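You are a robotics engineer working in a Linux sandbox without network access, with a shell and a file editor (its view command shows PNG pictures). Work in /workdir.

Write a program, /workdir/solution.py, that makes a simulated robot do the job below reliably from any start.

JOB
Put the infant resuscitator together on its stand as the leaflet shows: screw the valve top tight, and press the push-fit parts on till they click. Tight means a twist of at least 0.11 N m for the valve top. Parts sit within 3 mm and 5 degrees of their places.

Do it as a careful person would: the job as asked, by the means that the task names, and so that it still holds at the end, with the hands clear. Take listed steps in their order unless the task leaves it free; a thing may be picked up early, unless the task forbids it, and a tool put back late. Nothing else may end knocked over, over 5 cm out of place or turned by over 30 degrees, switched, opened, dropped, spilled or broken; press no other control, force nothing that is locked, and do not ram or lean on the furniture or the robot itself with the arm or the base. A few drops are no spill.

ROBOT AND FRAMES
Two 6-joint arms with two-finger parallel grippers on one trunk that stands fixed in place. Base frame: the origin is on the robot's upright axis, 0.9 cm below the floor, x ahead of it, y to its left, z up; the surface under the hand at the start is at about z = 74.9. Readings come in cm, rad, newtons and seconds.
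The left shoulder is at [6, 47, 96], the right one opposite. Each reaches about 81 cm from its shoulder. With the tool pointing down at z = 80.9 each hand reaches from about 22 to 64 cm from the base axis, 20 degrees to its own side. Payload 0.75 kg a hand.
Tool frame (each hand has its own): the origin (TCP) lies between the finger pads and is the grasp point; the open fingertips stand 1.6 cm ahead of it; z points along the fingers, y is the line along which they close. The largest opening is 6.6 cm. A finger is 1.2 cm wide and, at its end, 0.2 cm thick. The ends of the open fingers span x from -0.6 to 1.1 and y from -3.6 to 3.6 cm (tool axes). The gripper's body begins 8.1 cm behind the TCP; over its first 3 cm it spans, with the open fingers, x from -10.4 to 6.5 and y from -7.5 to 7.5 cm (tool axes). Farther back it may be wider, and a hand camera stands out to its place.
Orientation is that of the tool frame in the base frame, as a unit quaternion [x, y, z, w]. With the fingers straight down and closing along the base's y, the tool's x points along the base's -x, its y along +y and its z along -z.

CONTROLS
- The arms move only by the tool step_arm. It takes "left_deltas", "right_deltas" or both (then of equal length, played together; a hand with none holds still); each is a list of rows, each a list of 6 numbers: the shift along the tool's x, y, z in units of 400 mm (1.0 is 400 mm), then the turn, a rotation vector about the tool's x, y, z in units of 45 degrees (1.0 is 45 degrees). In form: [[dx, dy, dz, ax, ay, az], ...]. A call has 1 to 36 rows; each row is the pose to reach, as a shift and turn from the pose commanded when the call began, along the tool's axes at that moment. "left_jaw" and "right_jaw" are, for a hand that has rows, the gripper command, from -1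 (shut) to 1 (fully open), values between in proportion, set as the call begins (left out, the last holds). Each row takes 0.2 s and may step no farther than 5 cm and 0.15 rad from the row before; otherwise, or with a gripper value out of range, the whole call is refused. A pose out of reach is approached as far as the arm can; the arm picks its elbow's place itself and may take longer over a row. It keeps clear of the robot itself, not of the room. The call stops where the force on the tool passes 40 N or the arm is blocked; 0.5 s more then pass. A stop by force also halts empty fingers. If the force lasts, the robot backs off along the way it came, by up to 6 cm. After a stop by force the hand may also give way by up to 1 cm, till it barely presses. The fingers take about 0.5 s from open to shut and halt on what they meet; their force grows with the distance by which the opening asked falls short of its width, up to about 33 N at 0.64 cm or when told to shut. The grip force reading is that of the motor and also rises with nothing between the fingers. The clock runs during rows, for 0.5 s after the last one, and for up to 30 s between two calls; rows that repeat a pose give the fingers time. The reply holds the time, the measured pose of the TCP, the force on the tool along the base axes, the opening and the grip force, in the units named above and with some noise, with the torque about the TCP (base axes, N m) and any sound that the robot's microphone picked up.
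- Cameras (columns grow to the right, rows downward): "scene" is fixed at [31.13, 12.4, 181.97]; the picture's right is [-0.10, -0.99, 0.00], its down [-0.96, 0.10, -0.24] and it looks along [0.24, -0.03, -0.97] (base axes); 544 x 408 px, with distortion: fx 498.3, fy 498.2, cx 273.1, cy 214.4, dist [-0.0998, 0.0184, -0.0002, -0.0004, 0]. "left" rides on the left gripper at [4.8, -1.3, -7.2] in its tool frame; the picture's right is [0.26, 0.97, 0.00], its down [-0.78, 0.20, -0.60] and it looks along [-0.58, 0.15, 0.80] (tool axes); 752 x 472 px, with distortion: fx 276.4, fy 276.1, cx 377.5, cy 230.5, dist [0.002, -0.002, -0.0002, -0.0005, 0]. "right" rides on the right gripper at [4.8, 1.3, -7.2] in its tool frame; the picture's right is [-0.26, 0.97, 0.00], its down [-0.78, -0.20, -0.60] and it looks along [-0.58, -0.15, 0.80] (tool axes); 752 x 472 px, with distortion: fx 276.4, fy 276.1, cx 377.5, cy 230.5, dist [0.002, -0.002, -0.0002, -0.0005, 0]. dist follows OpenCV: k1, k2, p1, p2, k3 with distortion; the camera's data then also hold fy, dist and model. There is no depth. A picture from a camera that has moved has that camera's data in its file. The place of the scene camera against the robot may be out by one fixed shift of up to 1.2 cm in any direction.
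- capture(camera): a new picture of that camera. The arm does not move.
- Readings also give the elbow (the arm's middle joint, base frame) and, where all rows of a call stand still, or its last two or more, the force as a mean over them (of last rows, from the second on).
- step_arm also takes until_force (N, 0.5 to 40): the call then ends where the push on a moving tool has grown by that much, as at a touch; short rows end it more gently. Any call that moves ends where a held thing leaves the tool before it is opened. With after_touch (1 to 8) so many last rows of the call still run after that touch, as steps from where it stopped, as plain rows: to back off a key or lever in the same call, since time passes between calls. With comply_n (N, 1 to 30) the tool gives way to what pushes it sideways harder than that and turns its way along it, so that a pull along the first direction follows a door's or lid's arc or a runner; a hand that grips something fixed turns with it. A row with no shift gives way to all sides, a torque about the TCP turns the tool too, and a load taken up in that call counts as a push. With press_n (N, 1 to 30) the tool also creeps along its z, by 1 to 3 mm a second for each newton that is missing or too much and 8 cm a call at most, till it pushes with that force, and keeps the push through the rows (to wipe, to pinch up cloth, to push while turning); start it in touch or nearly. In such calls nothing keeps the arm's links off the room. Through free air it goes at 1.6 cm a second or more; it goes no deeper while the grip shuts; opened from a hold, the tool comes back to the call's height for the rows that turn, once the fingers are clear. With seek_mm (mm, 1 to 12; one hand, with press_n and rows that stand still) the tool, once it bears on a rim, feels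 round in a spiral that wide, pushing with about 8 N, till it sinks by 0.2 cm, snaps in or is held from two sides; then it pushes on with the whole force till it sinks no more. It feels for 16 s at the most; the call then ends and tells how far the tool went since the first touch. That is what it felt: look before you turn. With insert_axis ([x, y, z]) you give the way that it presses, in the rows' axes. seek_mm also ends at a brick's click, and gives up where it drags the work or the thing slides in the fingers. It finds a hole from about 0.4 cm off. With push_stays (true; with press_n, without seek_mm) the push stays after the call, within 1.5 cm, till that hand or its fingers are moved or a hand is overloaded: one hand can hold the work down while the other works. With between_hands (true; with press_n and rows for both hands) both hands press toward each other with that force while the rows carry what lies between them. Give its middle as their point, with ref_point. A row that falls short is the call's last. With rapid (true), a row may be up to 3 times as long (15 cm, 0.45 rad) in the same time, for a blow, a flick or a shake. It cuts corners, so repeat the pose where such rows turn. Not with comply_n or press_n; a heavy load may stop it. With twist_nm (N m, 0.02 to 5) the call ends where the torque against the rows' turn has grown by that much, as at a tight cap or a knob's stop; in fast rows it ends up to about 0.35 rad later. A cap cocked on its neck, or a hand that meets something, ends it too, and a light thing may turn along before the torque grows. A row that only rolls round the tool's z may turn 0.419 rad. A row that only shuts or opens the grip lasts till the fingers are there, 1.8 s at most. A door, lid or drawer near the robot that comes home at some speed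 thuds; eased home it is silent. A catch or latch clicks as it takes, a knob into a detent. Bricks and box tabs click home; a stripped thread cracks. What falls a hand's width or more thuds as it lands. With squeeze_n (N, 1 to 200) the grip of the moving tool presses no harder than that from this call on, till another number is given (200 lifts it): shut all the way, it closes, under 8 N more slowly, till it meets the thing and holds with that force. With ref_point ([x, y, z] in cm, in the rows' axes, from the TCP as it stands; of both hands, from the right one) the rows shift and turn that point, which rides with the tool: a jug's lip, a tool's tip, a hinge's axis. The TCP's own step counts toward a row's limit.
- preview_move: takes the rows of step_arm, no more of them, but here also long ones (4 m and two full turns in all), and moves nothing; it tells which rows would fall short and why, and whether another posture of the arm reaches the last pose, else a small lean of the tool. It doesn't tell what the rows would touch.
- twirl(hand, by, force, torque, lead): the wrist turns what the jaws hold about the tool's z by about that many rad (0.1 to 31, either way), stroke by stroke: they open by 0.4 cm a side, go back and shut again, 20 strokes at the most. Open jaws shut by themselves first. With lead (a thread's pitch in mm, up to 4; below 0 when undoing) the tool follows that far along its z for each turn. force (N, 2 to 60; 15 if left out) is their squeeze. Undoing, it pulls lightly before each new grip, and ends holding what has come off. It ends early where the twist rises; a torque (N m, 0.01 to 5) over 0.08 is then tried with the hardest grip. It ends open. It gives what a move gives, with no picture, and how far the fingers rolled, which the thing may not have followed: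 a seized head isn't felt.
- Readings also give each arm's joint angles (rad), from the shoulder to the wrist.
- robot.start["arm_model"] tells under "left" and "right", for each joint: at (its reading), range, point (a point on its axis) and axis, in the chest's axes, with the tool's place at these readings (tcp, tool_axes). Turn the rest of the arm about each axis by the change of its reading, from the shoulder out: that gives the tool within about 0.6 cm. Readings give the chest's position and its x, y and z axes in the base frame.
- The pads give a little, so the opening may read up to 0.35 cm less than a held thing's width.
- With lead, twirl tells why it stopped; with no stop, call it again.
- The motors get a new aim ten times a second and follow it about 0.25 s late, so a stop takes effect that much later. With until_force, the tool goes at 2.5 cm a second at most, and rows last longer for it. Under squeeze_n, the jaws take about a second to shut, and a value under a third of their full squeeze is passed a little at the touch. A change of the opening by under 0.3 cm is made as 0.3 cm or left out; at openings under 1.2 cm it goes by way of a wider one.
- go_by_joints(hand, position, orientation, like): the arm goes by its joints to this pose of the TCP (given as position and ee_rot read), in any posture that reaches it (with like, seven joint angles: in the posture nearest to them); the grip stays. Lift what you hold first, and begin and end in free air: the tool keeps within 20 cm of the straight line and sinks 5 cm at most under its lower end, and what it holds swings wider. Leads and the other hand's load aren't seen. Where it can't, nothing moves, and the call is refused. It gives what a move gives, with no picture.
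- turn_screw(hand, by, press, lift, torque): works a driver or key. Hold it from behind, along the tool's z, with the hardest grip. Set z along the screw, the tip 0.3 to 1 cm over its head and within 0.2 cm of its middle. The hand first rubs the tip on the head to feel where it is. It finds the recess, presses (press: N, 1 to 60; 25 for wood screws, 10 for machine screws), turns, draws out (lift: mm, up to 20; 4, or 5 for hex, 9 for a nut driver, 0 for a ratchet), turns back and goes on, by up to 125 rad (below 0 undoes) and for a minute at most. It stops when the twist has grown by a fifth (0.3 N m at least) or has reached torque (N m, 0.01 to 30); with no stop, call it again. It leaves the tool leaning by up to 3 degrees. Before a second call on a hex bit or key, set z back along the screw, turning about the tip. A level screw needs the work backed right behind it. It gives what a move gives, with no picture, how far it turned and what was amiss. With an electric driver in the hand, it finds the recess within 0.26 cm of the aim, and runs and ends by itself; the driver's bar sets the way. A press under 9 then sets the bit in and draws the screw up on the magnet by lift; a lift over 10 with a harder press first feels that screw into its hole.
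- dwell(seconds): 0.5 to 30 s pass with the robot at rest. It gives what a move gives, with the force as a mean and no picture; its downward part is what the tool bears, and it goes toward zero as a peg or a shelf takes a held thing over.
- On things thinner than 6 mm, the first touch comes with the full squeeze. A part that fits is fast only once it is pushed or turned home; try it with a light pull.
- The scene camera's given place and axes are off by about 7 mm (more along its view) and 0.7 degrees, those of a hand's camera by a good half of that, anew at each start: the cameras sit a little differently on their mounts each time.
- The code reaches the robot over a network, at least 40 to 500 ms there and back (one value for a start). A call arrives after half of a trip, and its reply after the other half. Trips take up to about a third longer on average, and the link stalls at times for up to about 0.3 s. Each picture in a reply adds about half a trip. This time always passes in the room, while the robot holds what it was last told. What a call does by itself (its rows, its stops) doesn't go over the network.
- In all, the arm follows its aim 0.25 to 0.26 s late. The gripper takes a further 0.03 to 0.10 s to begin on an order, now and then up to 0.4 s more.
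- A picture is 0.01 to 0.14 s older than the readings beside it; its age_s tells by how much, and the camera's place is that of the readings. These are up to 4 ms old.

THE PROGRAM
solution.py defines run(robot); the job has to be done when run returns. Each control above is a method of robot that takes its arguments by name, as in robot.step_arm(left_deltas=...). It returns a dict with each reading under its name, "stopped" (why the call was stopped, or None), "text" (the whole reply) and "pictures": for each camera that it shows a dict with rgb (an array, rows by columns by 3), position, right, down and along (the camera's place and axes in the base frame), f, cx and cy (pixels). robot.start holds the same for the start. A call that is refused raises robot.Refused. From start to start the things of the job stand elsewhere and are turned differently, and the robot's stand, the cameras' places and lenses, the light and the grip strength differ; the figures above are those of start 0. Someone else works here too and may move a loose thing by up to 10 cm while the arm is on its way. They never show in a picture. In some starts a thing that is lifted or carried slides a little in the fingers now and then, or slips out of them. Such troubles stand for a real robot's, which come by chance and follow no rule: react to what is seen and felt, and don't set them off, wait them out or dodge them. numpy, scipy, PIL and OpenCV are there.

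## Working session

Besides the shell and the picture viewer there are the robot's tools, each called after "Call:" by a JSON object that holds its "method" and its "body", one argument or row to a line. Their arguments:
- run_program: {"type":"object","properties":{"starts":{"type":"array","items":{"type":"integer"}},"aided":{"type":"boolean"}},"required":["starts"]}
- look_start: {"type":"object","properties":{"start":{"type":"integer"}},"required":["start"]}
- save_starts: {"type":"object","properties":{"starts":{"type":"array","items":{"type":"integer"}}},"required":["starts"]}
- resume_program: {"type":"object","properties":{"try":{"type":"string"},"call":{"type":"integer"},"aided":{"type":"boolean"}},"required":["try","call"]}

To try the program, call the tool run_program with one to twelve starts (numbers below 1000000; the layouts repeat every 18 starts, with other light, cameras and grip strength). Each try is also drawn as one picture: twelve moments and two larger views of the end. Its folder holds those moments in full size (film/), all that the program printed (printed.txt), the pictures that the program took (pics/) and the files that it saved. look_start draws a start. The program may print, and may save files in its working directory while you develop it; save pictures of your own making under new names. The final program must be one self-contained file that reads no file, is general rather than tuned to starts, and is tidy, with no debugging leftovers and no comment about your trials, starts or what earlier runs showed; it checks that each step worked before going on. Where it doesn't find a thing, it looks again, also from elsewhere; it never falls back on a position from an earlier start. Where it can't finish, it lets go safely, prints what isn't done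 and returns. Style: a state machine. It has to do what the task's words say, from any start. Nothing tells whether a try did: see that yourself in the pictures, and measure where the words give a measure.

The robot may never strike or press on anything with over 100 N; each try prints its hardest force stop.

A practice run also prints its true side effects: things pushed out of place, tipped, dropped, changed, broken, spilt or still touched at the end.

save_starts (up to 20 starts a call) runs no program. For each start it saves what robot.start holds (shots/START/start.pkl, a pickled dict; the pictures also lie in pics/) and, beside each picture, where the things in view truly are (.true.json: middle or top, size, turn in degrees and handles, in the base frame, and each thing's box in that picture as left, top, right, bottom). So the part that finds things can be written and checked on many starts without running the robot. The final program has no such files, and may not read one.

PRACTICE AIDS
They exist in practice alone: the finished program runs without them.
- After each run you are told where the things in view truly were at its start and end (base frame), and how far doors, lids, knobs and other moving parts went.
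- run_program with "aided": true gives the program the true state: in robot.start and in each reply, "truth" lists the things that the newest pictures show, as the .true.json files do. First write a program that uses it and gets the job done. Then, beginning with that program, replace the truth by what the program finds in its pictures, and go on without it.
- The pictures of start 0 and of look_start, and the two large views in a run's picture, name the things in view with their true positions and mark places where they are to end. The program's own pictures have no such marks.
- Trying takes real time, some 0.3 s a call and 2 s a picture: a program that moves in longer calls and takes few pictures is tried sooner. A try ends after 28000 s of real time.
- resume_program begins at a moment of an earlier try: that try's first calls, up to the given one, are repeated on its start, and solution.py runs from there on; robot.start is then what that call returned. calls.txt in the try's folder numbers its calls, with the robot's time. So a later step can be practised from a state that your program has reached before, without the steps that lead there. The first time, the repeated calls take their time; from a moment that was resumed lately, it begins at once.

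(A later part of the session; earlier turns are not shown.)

```bash
cd /workdir; ls -R runs/003_start9 | head -80; cut -c1-300 runs/003_start9/printed.txt; head -c 1500 runs/003_start9/calls.txt
```

```text
runs/003_start9:
calls.txt
film
film.png
pics
printed.txt
solution.py

runs/003_start9/film:
00_0s.png
01_5s.png
02_5s.png
03_11s.png
04_16s.png
05_16s.png
06_23s.png
07_23s.png
08_29s.png
09_29s.png
10_29s.png
11_30s.png

runs/003_start9/pics:
000_left.json
000_left.png
000_right.json
000_right.png
000_scene.json
000_scene.png
002_right.json
002_right.png
004_right.json
004_right.png
007_right.json
007_right.png
009_right.json
009_right.png
012_right.json
012_right.png
014_right.json
014_right.png
017_right.json
017_right.png
019_right.json
019_right.png
021_right.json
021_right.png
024_right.json
024_right.png
026_right.json
026_right.png
028_right.json
028_right.png
031_right.json
031_right.png
032_scene.json
032_scene.png
/workdir/runs/003_start9 ['Refused', 'start']
right cmd [ 48. -24.  95.] err [-0.01  0.07  0.51] [ 0.51 -0.04 -0.43] None [] [1.6, 0.6, 5.0]
time_s: 2.6
left_position: [33.09, 12.42, 104.26]
left_ee_rot: [0.003, 1.0, 0.007, -0.004]
left_ft_force: [-3.0, 3.9, -3.0]
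left_mean force: [-3.61, 4.12, -2.83]
left_torque: [-0.15, -0.12, 0.03]
left_finger_gap: 6.59
left_grasp_force: 0.0
left_joint angles: [0.908, 0.29, 0.0, 1.241, 0.0, 1.627, 0.902]
left_elbow: [14.81, 35.7, 123.0]
right_position: [47.99, -23.93, 95.51]
right_ee_rot: [-0.02, 0.953, 0.011, 0.301]
right_ft_force: [1.6, 0.6, 5.0]
right_mean force: [1.12, 0.74, 4.2]
right_torque: [-0.08, 0.18, -0.18]
right_finger_gap: 6.59
right_grasp_force: 0.2
right_joint angles: [0.634, 0.162, 0.0, 1.848, -0.531, 0.668, 0.935]
right_elbow: [14.6, -40.69, 124.61]
right joints allow a turn about the tool's z of: [2.094, -4.014]
chest position: [-0.0, -0.0, 96.01]
chest axes: [[1.0, 0.0, 0.0], [0.0, 1.0, 0.0], [0.0, 0.0, 1.0]]
dict_keys(['stopped', 'text', 'time_s', 'left_position', 'left_ee_rot', 'left_ft_force', 'left_mean force', 'left_torque', 'left_finger_gap', 'left_grasp_force', 'left_joint angles', 'left_elbow', 'right_position', 'right_ee_rot', 'right_ft_force', 'right_mean force', 'right_torque', 'right_finger_g
taken
dict_keys(['stopped', 'text', 'taken', 'truth', 'pictures']) [{'name': 'resuscitator stand', 'centre': [47.0, -4.0, 75.3], 'size': [14.4, 14.4, 3.6], 'yaw': -5.0, 'tilt': 0, 'foot_top_z': [73.5, 77.1]}, {'name': 'intake housing', 'centre': [32.3, 28.0, 77.3], 'size': [4.4, 4.4, 6.0], 'yaw': 20.0, 't
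right cmd [ 59.4 -12.   97. ] err [-0.04 -0.15  0.01] [-0.    0.31 -0.35] None [] [-16.3, -12.9, -3.9]
right cmd [ 58.5 -21.   97. ] err [-0.01  0.1  -1.37] [-0.5   1.38 -0.38] None [] [16.9, 10.7, 0.1]
right cmd [ 57.6 -30.   97. ] err [ 0.02  0.08 -1.13] [-0.14  1.39 -0.39] None [] [14.5, 5.9, -1.4]
right cmd [ 56.7 -39.   97. ] err [-0.05  0.16 -0.99] [ 0.26  1.4  -0.14] None [] [13.5, 2.3, -1.5]
right cmd [ 57.4 -12.   91. ] err [-0.25  0.18  0.01] [ 0.03  0.56 -0.1 ] None [] [-12.6, -11.8, -0.3]
right cmd [ 56.5 -21.   91. ] err [-0.02  0.1  -1.18] [-0.61  1.38 -0.42] None [] [14.1, 9.5, -3.9]
right cmd [ 55.6 -30.   91. ] err [-0.08  0.06 -0.96] [-0.28  1.28 -0.31] None [] [13.0, 5.9, -4.1]
right cmd [ 54.7 -39.   91. ] err [-0.08  0.21 -0.89] [ 0.3   1.29 -0.25] None [] [12.7, 3.3, -3.3]
right cmd [ 55.4 -12.   85. ] err [-0.18  0.12  0.12] [-0.03  0.2   0.12] None [] [-7.9, -6.9, 1.6]
right cmd [ 54.5 -21.   85. ] err [-0.13  0.07 -1.13] [-0.43  1.27 -0.6 ] None [] [11.6, 8.6, -5.7]
right cmd [ 53.6 -30.   85. ] err [-0.15  0.2  -0.94] [-0.03  1.28 -0.35] None [] [11.8, 4.9, -5.8]
right cmd [ 52.7 -39.   85. ] err [-0.14  0.25 -0.76] [ 0.16  1.29 -0.18] None [] [10.6, 3.3, -7.4]
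{'stopped': None, 'text': 'right hand would fall short: row 2 (row 2: joint 2 at its end (1 is at the shoulder); short by 53.1 cm and 0.0 rad; no clear posture reaches the last pose from here)', 'right hand would fall short': 'row 2 (row 2: joint 2 at its end (1 is at the shoulder); short by 53.1 cm
1 2.6 s step_arm
2 2.7 s capture
3 5.0 s step_arm
4 5.1 s capture
5 7.0 s step_arm
6 7.1 s capture
7 8.9 s step_arm
8 9.0 s capture
9 10.9 s step_arm
10 11.0 s capture
11 14.1 s step_arm
12 14.2 s capture
13 16.1 s step_arm
14 16.2 s capture
15 18.1 s step_arm
16 18.1 s capture
17 20.0 s step_arm
18 20.1 s capture
19 23.2 s step_arm
20 23.3 s capture
21 25.2 s step_arm
22 25.3 s capture
23 27.2 s step_arm
24 27.3 s capture
25 29.1 s step_arm
26 29.2 s capture
27 29.4 s capture
28 29.6 s preview_move
```

View /workdir/runs/003_start9/film.png

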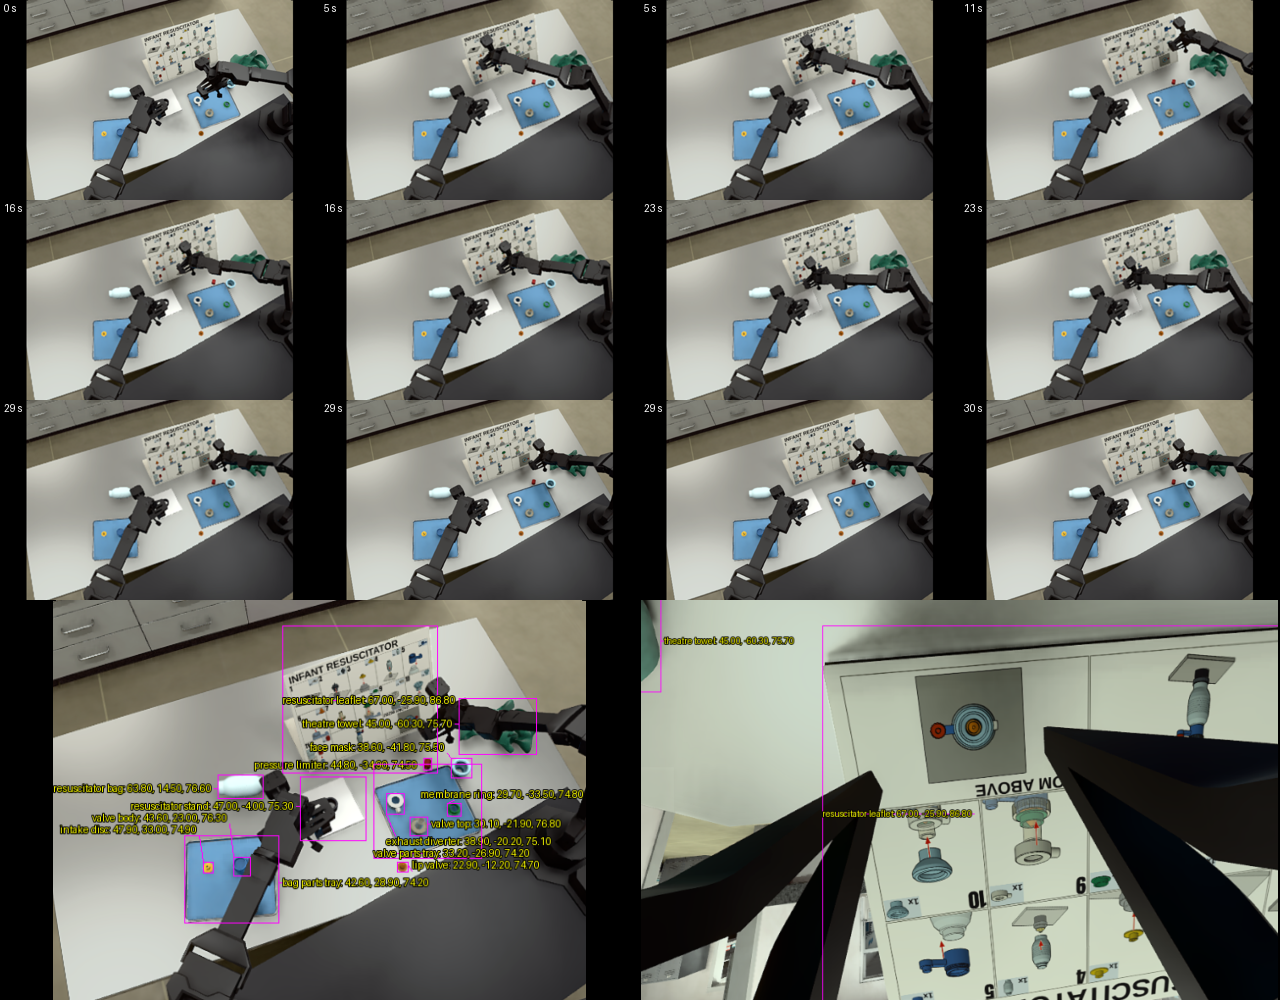

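```bash
cd /workdir && python3 -c "
from PIL import Image
import glob
fs=sorted(glob.glob('runs/003_start9/pics/*_right.png'))[2:]
for k in range(3):
    W=Image.new('RGB',(1800,1416))
    for i in range(4):
        im=Image.open(fs[k*4+i]).rotate(180).crop((150,0,750,472)).resize((900,708),Image.LANCZOS)
        W.paste(im,((i%2)*900,(i//2)*708))
    W.save(f'view/l{k}.png')
"
```

```text
(no output)
```

View /workdir/view/l0.png

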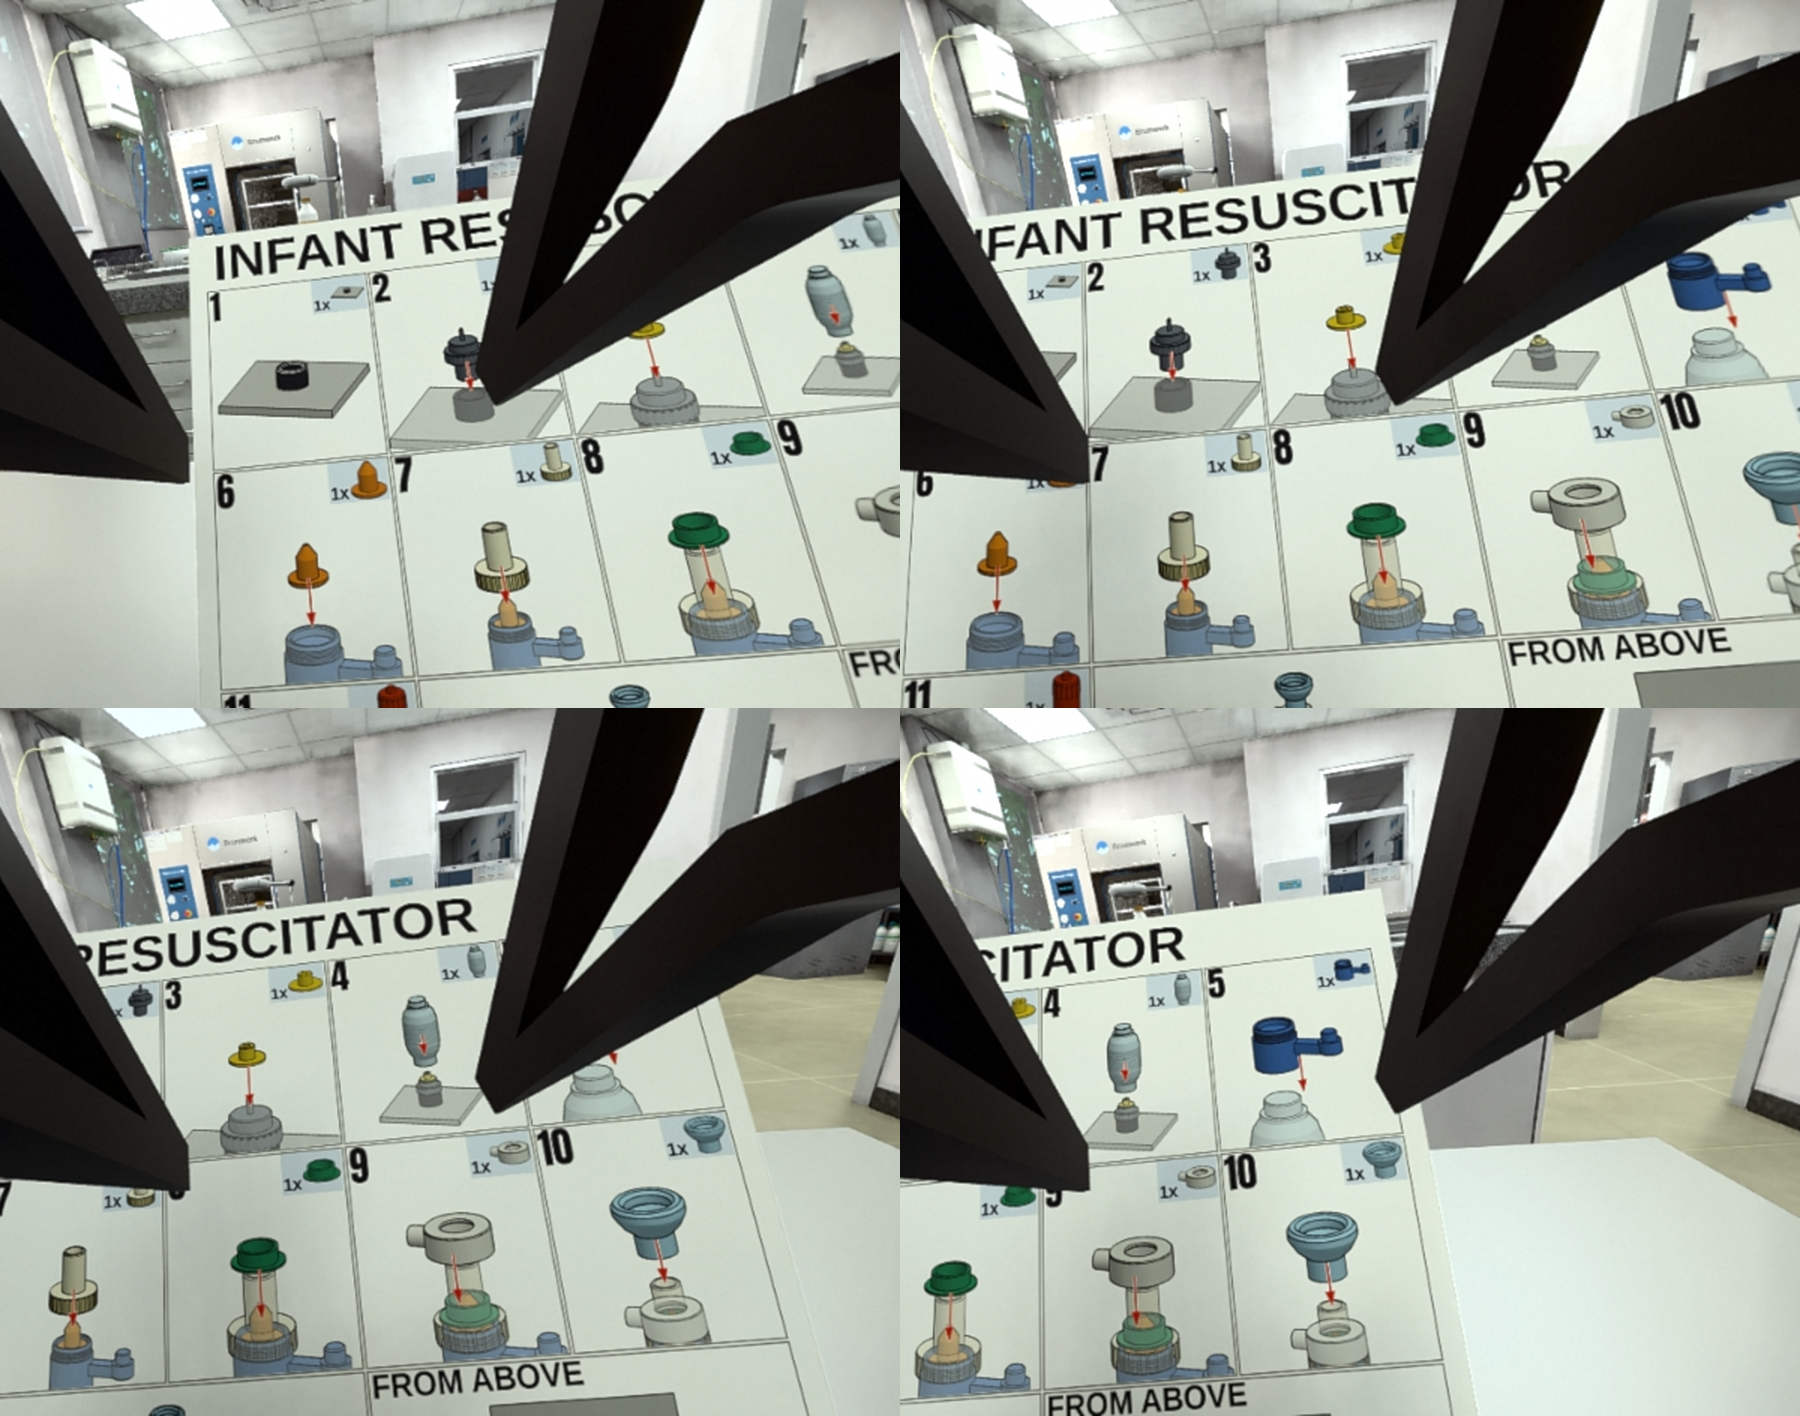

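View /workdir/view/l2.png

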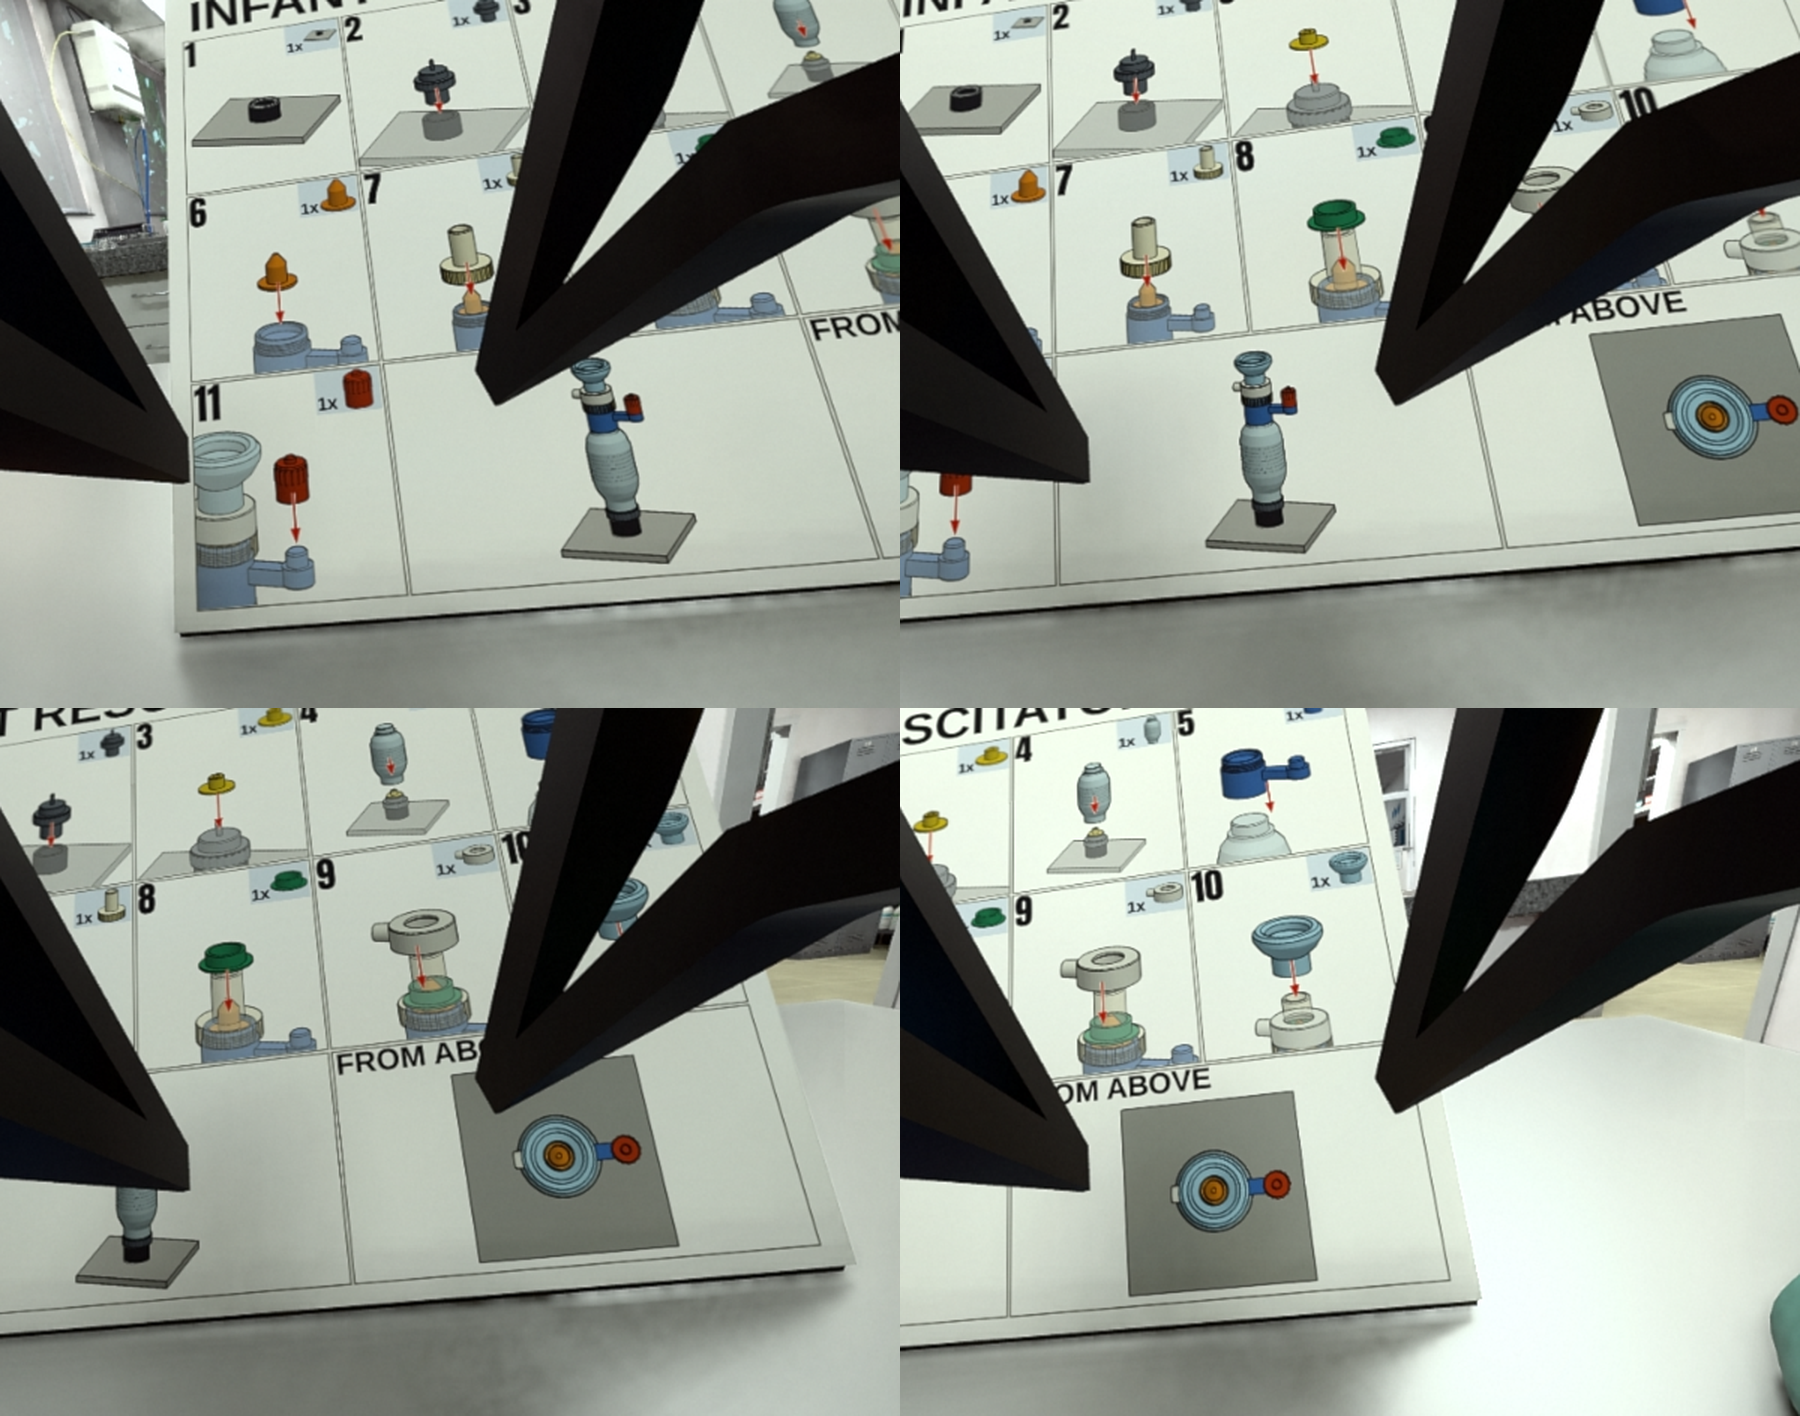

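```bash
cd /workdir
cat > dev/lib.py <<'E'
import numpy as np, pickle, cv2, os, time
from scipy.spatial.transform import Rotation as Rot
np.set_printoptions(precision=2,suppress=True,linewidth=200)
DOWN=np.diag([-1.,1.,-1.])
def Rx(a): return Rot.from_euler('x',a,degrees=True).as_matrix()
def Ry(a): return Rot.from_euler('y',a,degrees=True).as_matrix()
def Rz(a): return Rot.from_euler('z',a,degrees=True).as_matrix()
def rexp(w): return cv2.Rodrigues(np.asarray(w,float))[0]
def rlog(R): return Rot.from_matrix(R).as_rotvec()
def tool(yaw,tilt=0): return Rz(yaw)@Ry(-tilt)@DOWN
class Rec:
    "records all calls"
    def __init__(s,robot):
        s._r=robot;s.start=robot.start;s.Refused=robot.Refused;s.n=0
        s.f=open('log.pkl','wb');s._log('start',{},robot.start)
    def _log(s,name,kw,o):
        o=dict(o);P={}
        for c,p in o.get('pictures',{}).items():
            p=dict(p);p['png']=cv2.imencode('.png',p.pop('rgb'))[1];P[c]=p
        o['pictures']=P
        pickle.dump((s.n,name,kw,o),s.f);s.f.flush();s.n+=1
    def __getattr__(s,name):
        fn=getattr(s._r,name)
        def call(**kw):
            o=fn(**kw);s._log(name,kw,o);return o
        return call
    def note(s,**kw):
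        pickle.dump((s.n,'note',kw,{}),s.f);s.f.flush()
def load(run):
    import glob
    f=open(glob.glob(f'/workdir/runs/{run}*/log.pkl')[0],'rb');L=[]
    while True:
        try: L.append(pickle.load(f))
        except EOFError: break
    return L
def rgb(p): return p['rgb'] if 'rgb' in p else cv2.imdecode(p['png'],1)
class Kin:
    def __init__(s,m,chest):
        k=[0,1,3,4,5,6]
        s.at=np.array(m['at'])[k];s.rng=np.array(m['range'])[k];s.pt=np.array(m['point'])[k]+chest
        s.ax=np.array(m['axis'])[k];s.ax/=np.linalg.norm(s.ax,axis=1)[:,None]
        s.tcp=np.array(m['tcp'])+chest;s.R0=Rot.from_matrix(np.array(m['tool_axes']).T).as_matrix()
    def fk(s,q,jac=False):
        R=np.eye(3);t=np.zeros(3);A=[];P=[]
        for i in range(6):
            A.append(R@s.ax[i]);P.append(R@s.pt[i]+t)
            Ri=rexp(s.ax[i]*(q[i]-s.at[i]));t=t+R@(s.pt[i]-Ri@s.pt[i]);R=R@Ri
        p=R@s.tcp+t
        if jac:
            A=np.array(A);return p,R@s.R0,np.vstack([np.cross(A,p-np.array(P)).T,A.T])
        return p,R@s.R0
    def ik(s,p,R,q):
        q=np.array(q,float)
        for i in range(60):
            p0,R0,J=s.fk(q,True);e=np.r_[p-p0,20*rlog(R@R0.T)];J[3:]*=20
            if np.abs(e).max()<1e-4:break
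            d=np.linalg.solve(J.T@J+1e-2*np.eye(6),J.T@e);q+=d*min(1,0.3/np.abs(d).max())
        return q,np.abs(e).max()
def joints(o,h): return np.array(o[h+'_joint angles'])[[0,1,3,4,5,6]]
def pose(o,h): return np.array(o[h+'_position']),Rot.from_quat(o[h+'_ee_rot']).as_matrix()
class Arm:
    def __init__(s,robot,h):
        s.r=robot;s.h=h;s.last=robot.start
        s.p,s.R=pose(robot.start,h)
        s.k=Kin(robot.start['arm_model'][h],np.array([0,0,96.]))
    def go(s,p,R=None,jaw=None,hold=0,v=3,quiet=False,**kw):
        if R is None:R=s.R
        d=s.R.T@(np.array(p)-s.p);w=rlog(s.R.T@R)
        n=int(max(1,np.ceil(np.linalg.norm(d)/v),np.ceil(np.linalg.norm(w)/0.12)))
        rows=[list(d*min(1,k/n)/40)+list(w*min(1,k/n)/(np.pi/4)) for k in range(1,n+1+hold)]
        a={s.h+'_deltas':rows}
        if jaw is not None:a[s.h+'_jaw']=jaw
        s.r.note(hand=s.h,p=np.array(p,float),R=R)
        o=s.r.step_arm(**a,**kw);s.last=o
        s.p=np.array(p,float);s.R=R
        pm,Rm=pose(o,s.h)
        if not quiet or o['stopped']:print(s.r.n-1,s.h,'cmd',s.p,'err',pm-s.p,np.degrees(rlog(Rm@R.T)),o['stopped'],o[s.h+'_ft_force'],o[s.h+'_finger_gap'],[ (k,v) for k,v in o.items() if 'sound' in k or 'hear' in k])
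        return o
    def see(s): return s.r.capture(camera=s.h)
    def view(s,target,R,dist,off=(0,0)):
        "put target at dist along a ray a bit above the fingertips"
        sg=1 if s.h=='right' else -1
        c=np.array([4.8,1.3*sg,-7.2]);d=np.array([-0.25+off[0],-0.1*sg+off[1],1.]);d/=np.linalg.norm(d)
        s.go(np.array(target)-R@(c+d*dist),R,hold=1)
        return s.see()
def truth(o): return {t['name']:t for t in o.get('truth',[])}
E
cat > solution.py <<'E'
import sys; sys.path.insert(0,'/workdir/dev')
from lib import *
def run(robot):
    robot=Rec(robot)
    r=Arm(robot,'right');l=Arm(robot,'left')
    T=truth(robot.start);S=np.array(T['resuscitator stand']['centre'])
    l.go([35,35,102],tool(0))
    for yaw,tilt,dist in [(0,0,30),(0,0,20),(45,0,20),(90,0,20),(135,0,20),(180,0,20),(180,0,30),(90,0,30),(45,0,30),(45,0,38),(-45,0,30),(-45,0,20),(-90,0,20),(-45,25,25),(0,25,25),(45,25,25),(90,25,25),(135,25,25),(135,-25,25),(90,-25,25),(45,-25,25),(0,-25,25),(-45,-25,25),(-45,-50,25),(-45,-80,25),(0,0,30),(0,0,20)]:
        r.view(S,tool(yaw,tilt),dist)
    R=tool(45)
    r.go(S+[0,0,15],R)
    for ax in range(3):
        for sg in (1,-1,1):
            for k in range(8):
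                r.go(r.p+np.eye(3)[ax]*sg*(0.1 if ax<2 else 0.25),quiet=True)
    for k in range(3): robot.dwell(seconds=3)
    r.go(S+[0,0,8],R);r.see()
    r.go(S+[0,0,2],R,v=1);r.see()
    o=r.go(r.p,jaw=-1,hold=4);r.see();print(o['text'])
    r.go(r.p+[0,0,4],v=0.5,hold=3);print(truth(r.see())['resuscitator stand'])
    r.go(r.p+[0,0,-4],v=0.5,hold=3);print(truth(r.see())['resuscitator stand'])
    r.go(r.p+[6,6,0],v=0.5,hold=3);print(truth(r.see())['resuscitator stand'])
    r.go(r.p,jaw=1,hold=4)
    r.go(r.p+[0,0,4],v=0.5,hold=3)
    r.go(r.p+[0,0,10]);r.see()
E
```

```text
(no output)
```

Call:
{"method": "run_program", "body": {
  "starts": [1],
  "aided": true
}}

```text
start 1: the program ran to its end; ended at 153 s after 147 calls; force stops 0; side effects: none; picture: runs/004_start1/film.png
truly, at the start (base frame, cm): resuscitator stand middle [40.6, -13.4, 75.9], turned -179.0 degrees; intake housing middle [56.3, 30.0, 77.1], turned 6.0 degrees; intake disc middle [38.0, 28.2, 74.7], turned 171.0 degrees; lip valve middle [31.2, -27.8, 75.3], turned 14.0 degrees; membrane ring middle [30.1, -33.9, 74.6], turned -45.0 degrees; resuscitator bag middle [56.2, 17.0, 78.0], turned 171.0 degrees; valve body middle [48.4, 12.8, 76.9], turned 106.0 degrees; valve top middle [38.5, -42.7, 77.4], turned 137.0 degrees; exhaust diverter middle [47.2, -36.1, 75.7], turned -142.0 degrees; face mask middle [46.9, -55.2, 76.9], turned 92.0 degrees; pressure limiter middle [39.6, -49.1, 75.9], turned 27.0 degrees; valve parts tray middle [41.9, -44.3, 74.8], turned -101.0 degrees; bag parts tray middle [50.1, 11.3, 74.8], turned -85.0 degrees; resuscitator leaflet middle [71.6, -37.2, 87.3], turned -91.0 degrees
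truly, at the end (base frame, cm): resuscitator stand middle [40.6, -13.4, 75.9], turned -179.0 degrees; intake housing middle [56.3, 30.0, 77.1], turned 6.0 degrees; intake disc middle [38.0, 28.2, 74.7], turned 171.0 degrees; lip valve middle [31.2, -27.8, 75.3], turned 14.0 degrees; membrane ring middle [30.1, -33.9, 74.6], turned -45.0 degrees; resuscitator bag middle [56.2, 17.0, 78.0], turned 171.0 degrees; valve body middle [48.4, 12.8, 76.9], turned 106.0 degrees; valve top middle [38.5, -42.7, 77.4], turned 137.0 degrees; exhaust diverter middle [47.2, -36.1, 75.7], turned -142.0 degrees; face mask middle [46.9, -55.2, 76.9], turned 92.0 degrees; pressure limiter middle [39.6, -49.1, 75.9], turned 27.0 degrees; valve parts tray middle [41.9, -44.3, 74.8], turned -101.0 degrees; bag parts tray middle [50.1, 11.3, 74.8], turned -85.0 degrees; resuscitator leaflet middle [71.6, -37.2, 87.3], turned -91.0 degrees
 -12.77  88.01] err [ -1.35 -15.47  -2.67] [ 19.37 -55.4  116.25] None [-7.2, -1.0, 3.4] 6.59 []
56 right cmd [ 40.6 -13.4  90.9] err [ -1.21 -14.87  -5.5 ] [ 34.44 -38.73  75.79] None [-3.3, -0.6, 1.6] 6.59 []
132 right cmd [ 40.6 -13.4  83.9] err [ -1.57 -13.43   1.05] [ 34.57 -38.32  76.42] None [-7.0, -1.5, 3.6] 6.59 []
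134 right cmd [ 40.6 -13.4  77.9] err [ -1.11 -11.79   5.95] [ 34.39 -37.62  76.28] None [-7.3, -2.2, 3.3] 6.59 []
136 right cmd [ 40.6 -13.4  77.9] err [ -1.01 -11.74   5.93] [ 34.31 -38.08  76.17] None [-5.3, -1.3, 3.0] 0.0 []
time_s: 135.9
left_position: [35.04, 34.9, 101.84]
left_ee_rot: [0.001, 1.0, -0.004, -0.006]
left_ft_force: [8.4, -4.7, 1.7]
left_mean force: [8.68, -4.03, 2.4]
left_torque: [0.18, 0.25, 0.01]
left_finger_gap: 6.59
left_grasp_force: 0.1
left_joint angles: [0.387, -0.131, 0.0, 1.859, 0.012, 1.422, 0.382]
left_elbow: [7.89, 46.22, 126.49]
right_position: [39.59, -25.14, 83.83]
right_ee_rot: [0.817, -0.415, -0.134, -0.378]
right_ft_force: [-5.3, -1.3, 3.0]
right_mean force: [-5.07, -1.05, 3.39]
right_torque: [0.04, -0.05, -0.09]
right_finger_gap: 0.0
right_grasp_force: 24.9
right_joint angles: [0.227, 0.344, 0.0, 2.203, 1.33, 0.785, -3.067]
right_elbow: [21.31, -43.48, 122.18]
right joints allow a turn about the tool's z of: [6.109, 0.0]
chest position: [-0.0, -0.02, 95.99]
chest axes: [[1.0, 0.0, 0.0], [0.0, 1.0, 0.0], [0.0, 0.0, 1.0]]
138 right cmd [ 40.6 -13.4  81.9] err [ -1.25 -14.44   4.  ] [ 34.56 -37.39  76.02] None [8.4, 2.1, -7.2] 0.0 []
{'name': 'resuscitator stand', 'centre': [40.6, -13.4, 75.9], 'size': [14.4, 14.4, 3.6], 'yaw': -179.0, 'tilt': 0, 'foot_top_z': [74.1, 77.7]}
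140 right cmd [ 40.6 -13.4  77.9] err [ -1.24 -11.78   5.81] [ 34.58 -37.71  76.03] None [-7.0, -1.4, 4.4] 0.0 []
{'name': 'resuscitator stand', 'centre': [40.6, -13.4, 75.9], 'size': [14.4, 14.4, 3.6], 'yaw': -179.0, 'tilt': 0, 'foot_top_z': [74.1, 77.7]}
142 right cmd [46.6 -7.4 77.9] err [-12.12 -12.75   9.83] [ 34.43 -37.35  76.31] None [9.3, 3.0, -4.9] 0.0 []
{'name': 'resuscitator stand', 'centre': [40.6, -13.4, 75.9], 'size': [14.4, 14.4, 3.6], 'yaw': -179.0, 'tilt': 0, 'foot_top_z': [74.1, 77.7]}
144 right cmd [46.6 -7.4 77.9] err [-12.15 -12.8    9.83] [ 34.24 -36.95  76.07] None [6.2, 3.4, -7.1] 6.59 []
145 right cmd [46.6 -7.4 81.9] err [-12.43 -15.52   8.67] [ 34.05 -37.16  76.23] None [8.5, 4.8, -5.8] 6.59 []
146 right cmd [46.6 -7.4 91.9] err [-13.62 -22.7    5.27] [ 34.74 -37.15  75.61] None [0.7, 1.4, -7.5] 6.59 []
```

```bash
cd /workdir; head -30 runs/004_start1/printed.txt | cut -c1-200; cd dev; python3 -c "
from lib import *
L=load('004')
for n,name,kw,o in L:
    if name=='step_arm' and n<30: print(n,joints(o,'right'),[l for l in o['text'].split('\n') if not l.startswith(('left_','right_','chest','time'))])
"
```

```text
1 left cmd [ 35.  35. 102.] err [ 0.1  -0.11 -0.14] [-0.23  0.57  0.11] None [9.7, -3.9, 2.3] 6.59 []
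2 right cmd [ 38.16 -11.8   97.67] err [-0.04 -0.08 -0.12] [-0.34 -0.11  0.  ] None [-9.1, -10.9, -3.7] 6.59 []
4 right cmd [ 40.57 -12.77  88.01] err [0.13 0.11 0.21] [-0.11 -0.34  0.  ] None [-0.9, 0.1, 2.8] 6.59 []
6 right cmd [ 40.13 -12.97  88.01] err [ 0.2  -0.18 -0.61] [-0.85  0.27 -0.33] None [8.5, 9.3, -1.5] 6.59 []
8 right cmd [ 39.97 -13.43  88.01] err [ 0.02 -0.08 -0.97] [-1.3   0.65  0.  ] None [11.7, 12.2, -3.5] 6.59 []
10 right cmd [ 40.17 -13.87  88.01] err [ 0.1  -0.06 -1.02] [-1.12  0.59 -0.28] None [9.1, 9.6, -3.1] 6.59 []
12 right cmd [ 40.63 -14.03  88.01] err [-0.04 -0.17 -0.97] [-1.15  0.46 -0.23] None [9.7, 8.9, -4.1] 6.59 []
14 right cmd [ 43.04 -15.    97.67] err [ 0.01 -0.14 -1.19] [-1.15  0.69  0.  ] None [1.4, 1.4, -5.6] 6.59 []
16 right cmd [ 39.   -15.84  97.67] err [ 0.21  0.02 -0.89] [-0.97  0.49  0.16] None [13.3, 12.8, 1.8] 6.59 []
18 right cmd [ 37.74 -14.    97.67] err [-0.01 -0.23 -0.57] [-0.9   0.37 -0.08] None [2.0, 1.1, -1.6] 6.59 []
20 right cmd [ 35.83 -14.82 105.39] err [ 0.08 -0.12 -1.21] [-1.29  0.71 -0.18] None [2.9, 1.1, -5.8] 6.59 []
22 right cmd [ 40.   -10.54  97.67] err [-0.02 -0.12  0.04] [-0.51 -0.04  0.44] None [-10.0, -11.1, -3.8] 6.59 []
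24 right cmd [ 41.03 -12.93  88.01] err [0.22 0.1  0.41] [-0.24 -0.27 -0.03] None [1.3, 0.8, 4.8] 6.59 []
26 right cmd [ 41.23 -13.37  88.01] err [ 0.19  0.04 -0.16] [-0.24 -0.24  0.16] None [-0.1, 0.0, 0.0] 6.59 []
28 right cmd [35.53 -6.76 90.73] err [ 0.02 -0.16 -0.13] [-0.35 -0.25 -0.1 ] None [-4.7, -9.4, 1.2] 6.59 []
30 right cmd [ 32.32 -12.29  90.73] err [ 0.09 -0.04 -0.84] [-1.28  0.04 -0.05] None [6.3, 12.2, -2.8] 6.59 []
32 right cmd [ 33.96 -18.47  90.73] err [ 0.    0.01 -0.52] [-0.82 -0.1   0.  ] None [7.3, 7.9, -2.4] 6.59 []
34 right cmd [ 39.49 -21.68  90.73] err [-0.25 -0.15  0.09] [-0.27 -0.43  0.07] None [-8.2, -4.0, -0.6] 6.59 []
36 right cmd [ 45.67 -20.04  90.73] err [-0.03 -0.18  0.07] [ 0.01 -0.1  -0.43] None [-12.7, -6.8, -1.5] 6.59 []
38 right cmd [35.54 -9.92 91.78] err [-0.11 -0.18 -0.01] [-0.04 -0.23  0.21] None [-6.9, -12.0, -0.6] 6.59 []
40 right cmd [39.49 -7.36 91.78] err [ 0.09 -0.08 -0.08] [-0.66 -0.18 -0.04] None [-9.9, -16.3, -1.9] 6.59 []
42 right cmd [44.08 -8.34 91.78] err [-4.2   0.76  0.03] [-0.67 -0.25 42.11] None [-6.4, -8.7, 0.2] 6.59 []
44 right cmd [ 46.64 -12.29  91.78] err [-6.75  4.63 -0.01] [-0.22 -0.06 85.81] None [-2.8, -4.2, 1.1] 6.59 []
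46 right cmd [ 45.66 -16.88  91.78] err [-5.79  9.22 -0.01] [ -0.39  -0.05 130.25] None [-4.5, -5.2, 1.6] 6.59 []
48 right cmd [ 50.   -21.23  87.74] err [-10.13  13.57   4.03] [ 10.36 -29.37 127.83] None [-3.8, -5.9, 1.8] 6.59 []
50 right cmd [ 53.03 -24.26  80.06] err [-13.16  16.6   11.71] [ 22.98 -63.71 118.3 ] None [-3.9, -5.3, 1.7] 6.59 []
52 right cmd [ 38.16 -11.8   97.67] err [  1.24 -19.3  -10.9 ] [ 18.55 -55.95 116.65] None [-1.8, 0.7, 3.5] 6.59 []
54 right cmd [ 40.57 -12.77  88.01] err [ -1.35 -15.47  -2.67] [ 19.37 -55.4  116.25] None [-7.2, -1.0, 3.4] 6.59 []
56 right cmd [ 40.6 -13.4  90.9] err [ -1.21 -14.87  -5.5 ] [ 34.44 -38.73  75.79] None [-3.3, -0.6, 1.6] 6.59 []
132 right cmd [ 40.6 -13.4  83.9] err [ -1.57 -13.43   1.05] [ 34.57 -38.32  76.42] None [-7.0, -1.5, 3.6] 6.59 []
1 [ 0.3  -0.06  1.75  0.    1.46  0.3 ] ["left joints allow a turn about the tool's z of: [3.316, -2.618]"]
2 [ 0.83  0.43  1.25 -0.01  1.46  0.83] ["right joints allow a turn about the tool's z of: [2.094, -3.84]"]
4 [ 0.78  0.55  1.38 -0.01  1.22  0.78] ["right joints allow a turn about the tool's z of: [2.269, -3.84]"]
6 [ 0.78  0.55  1.41 -0.01  1.2   0.01] ["right joints allow a turn about the tool's z of: [2.967, -2.967]"]
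8 [ 0.78  0.54  1.43 -0.01  1.2  -0.79] ["right joints allow a turn about the tool's z of: [3.84, -2.269]"]
10 [ 0.77  0.54  1.44 -0.01  1.19 -1.58] ["right joints allow a turn about the tool's z of: [4.538, -1.396]"]
12 [ 0.76  0.54  1.44 -0.01  1.19 -2.37] ["right joints allow a turn about the tool's z of: [5.411, -0.524]"]
14 [ 0.71  0.5   1.18 -0.01  1.49 -2.43] ["right joints allow a turn about the tool's z of: [5.411, -0.524]"]
16 [ 0.76  0.37  1.38 -0.01  1.42 -0.82] ["right joints allow a turn about the tool's z of: [3.84, -2.094]"]
18 [ 0.81  0.37  1.36 -0.01  1.43  0.02] ["right joints allow a turn about the tool's z of: [2.967, -2.967]"]
20 [ 0.82  0.29  1.24 -0.01  1.64  0.04] ["right joints allow a turn about the tool's z of: [2.967, -2.967]"]
22 [ 0.82  0.51  1.11 -0.01  1.52  1.6 ] ["right joints allow a turn about the tool's z of: [1.396, -4.538]"]
24 [ 0.77  0.55  1.36 -0.01  1.23  1.56] ["right joints allow a turn about the tool's z of: [1.396, -4.538]"]
26 [ 0.76  0.55  1.38 -0.01  1.21  2.33] ["right joints allow a turn about the tool's z of: [0.698, -5.236]"]
28 [ 1.1   0.65  1.19 -0.42  1.47  1.96] ["right joints allow a turn about the tool's z of: [1.047, -4.887]"]
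```

```bash
cd /workdir/dev; python3 -c "
from lib import *
L=load('004')
for n,name,kw,o in L:
    if name=='step_arm' and 30<=n<48: print(n,joints(o,'right'),[l for l in o['text'].split('\n') if not l.startswith(('left_','right_','chest','time','right joints'))],[k for k in o if not k.startswith(('left_','right_','chest','time','right joints'))])
ims=[rgb(o['pictures']['right']) for n,name,kw,o in L if name=='capture'][:20]
ims=[cv2.resize(i,None,fx=.5,fy=.5,interpolation=cv2.INTER_AREA) for i in ims]
cv2.imwrite('../view/a.png',np.vstack([np.hstack(ims[i:i+4]) for i in range(0,20,4)])[...,::-1])
"
```

```text
30 [ 1.1   0.27  1.84 -0.51  0.91  1.38] [] ['stopped', 'text', 'truth', 'pictures']
32 [ 0.81  0.04  2.15 -0.04  0.53  0.04] [] ['stopped', 'text', 'truth', 'pictures']
34 [ 0.47  0.19  1.93  0.5   0.89 -1.4 ] [] ['stopped', 'text', 'truth', 'pictures']
36 [ 0.43  0.58  1.29  0.41  1.44 -2.01] [] ['stopped', 'text', 'truth', 'pictures']
38 [ 1.07  0.53  1.35 -0.43  1.41 -1.19] [] ['stopped', 'text', 'truth', 'pictures']
40 [ 0.96  1.05  0.39 -0.29  2.06 -0.7 ] [] ['stopped', 'text', 'truth', 'pictures']
42 [ 0.95  1.11  0.27 -0.28  2.12 -0.67] ['right hand out of reach, approached as far as the arm can: row 1 (row 1: joint 5 at its end (1 is at the shoulder); short by 0.5 cm and 0.052 rad)'] ['stopped', 'text', 'right hand out of reach, approached as far as the arm can', 'truth', 'pictures']
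44 [ 0.95  1.11  0.27 -0.27  2.13 -0.65] ['right hand out of reach, approached as far as the arm can: row 1 (row 1: joint 5 at its end (1 is at the shoulder); short by 0.6 cm and 0.087 rad)'] ['stopped', 'text', 'right hand out of reach, approached as far as the arm can', 'truth', 'pictures']
46 [ 0.95  1.11  0.26 -0.27  2.13 -0.64] ['right hand out of reach, approached as far as the arm can: row 1 (row 1: the arm is stretched; short by 0.7 cm and 0.105 rad)'] ['stopped', 'text', 'right hand out of reach, approached as far as the arm can', 'truth', 'pictures']
```

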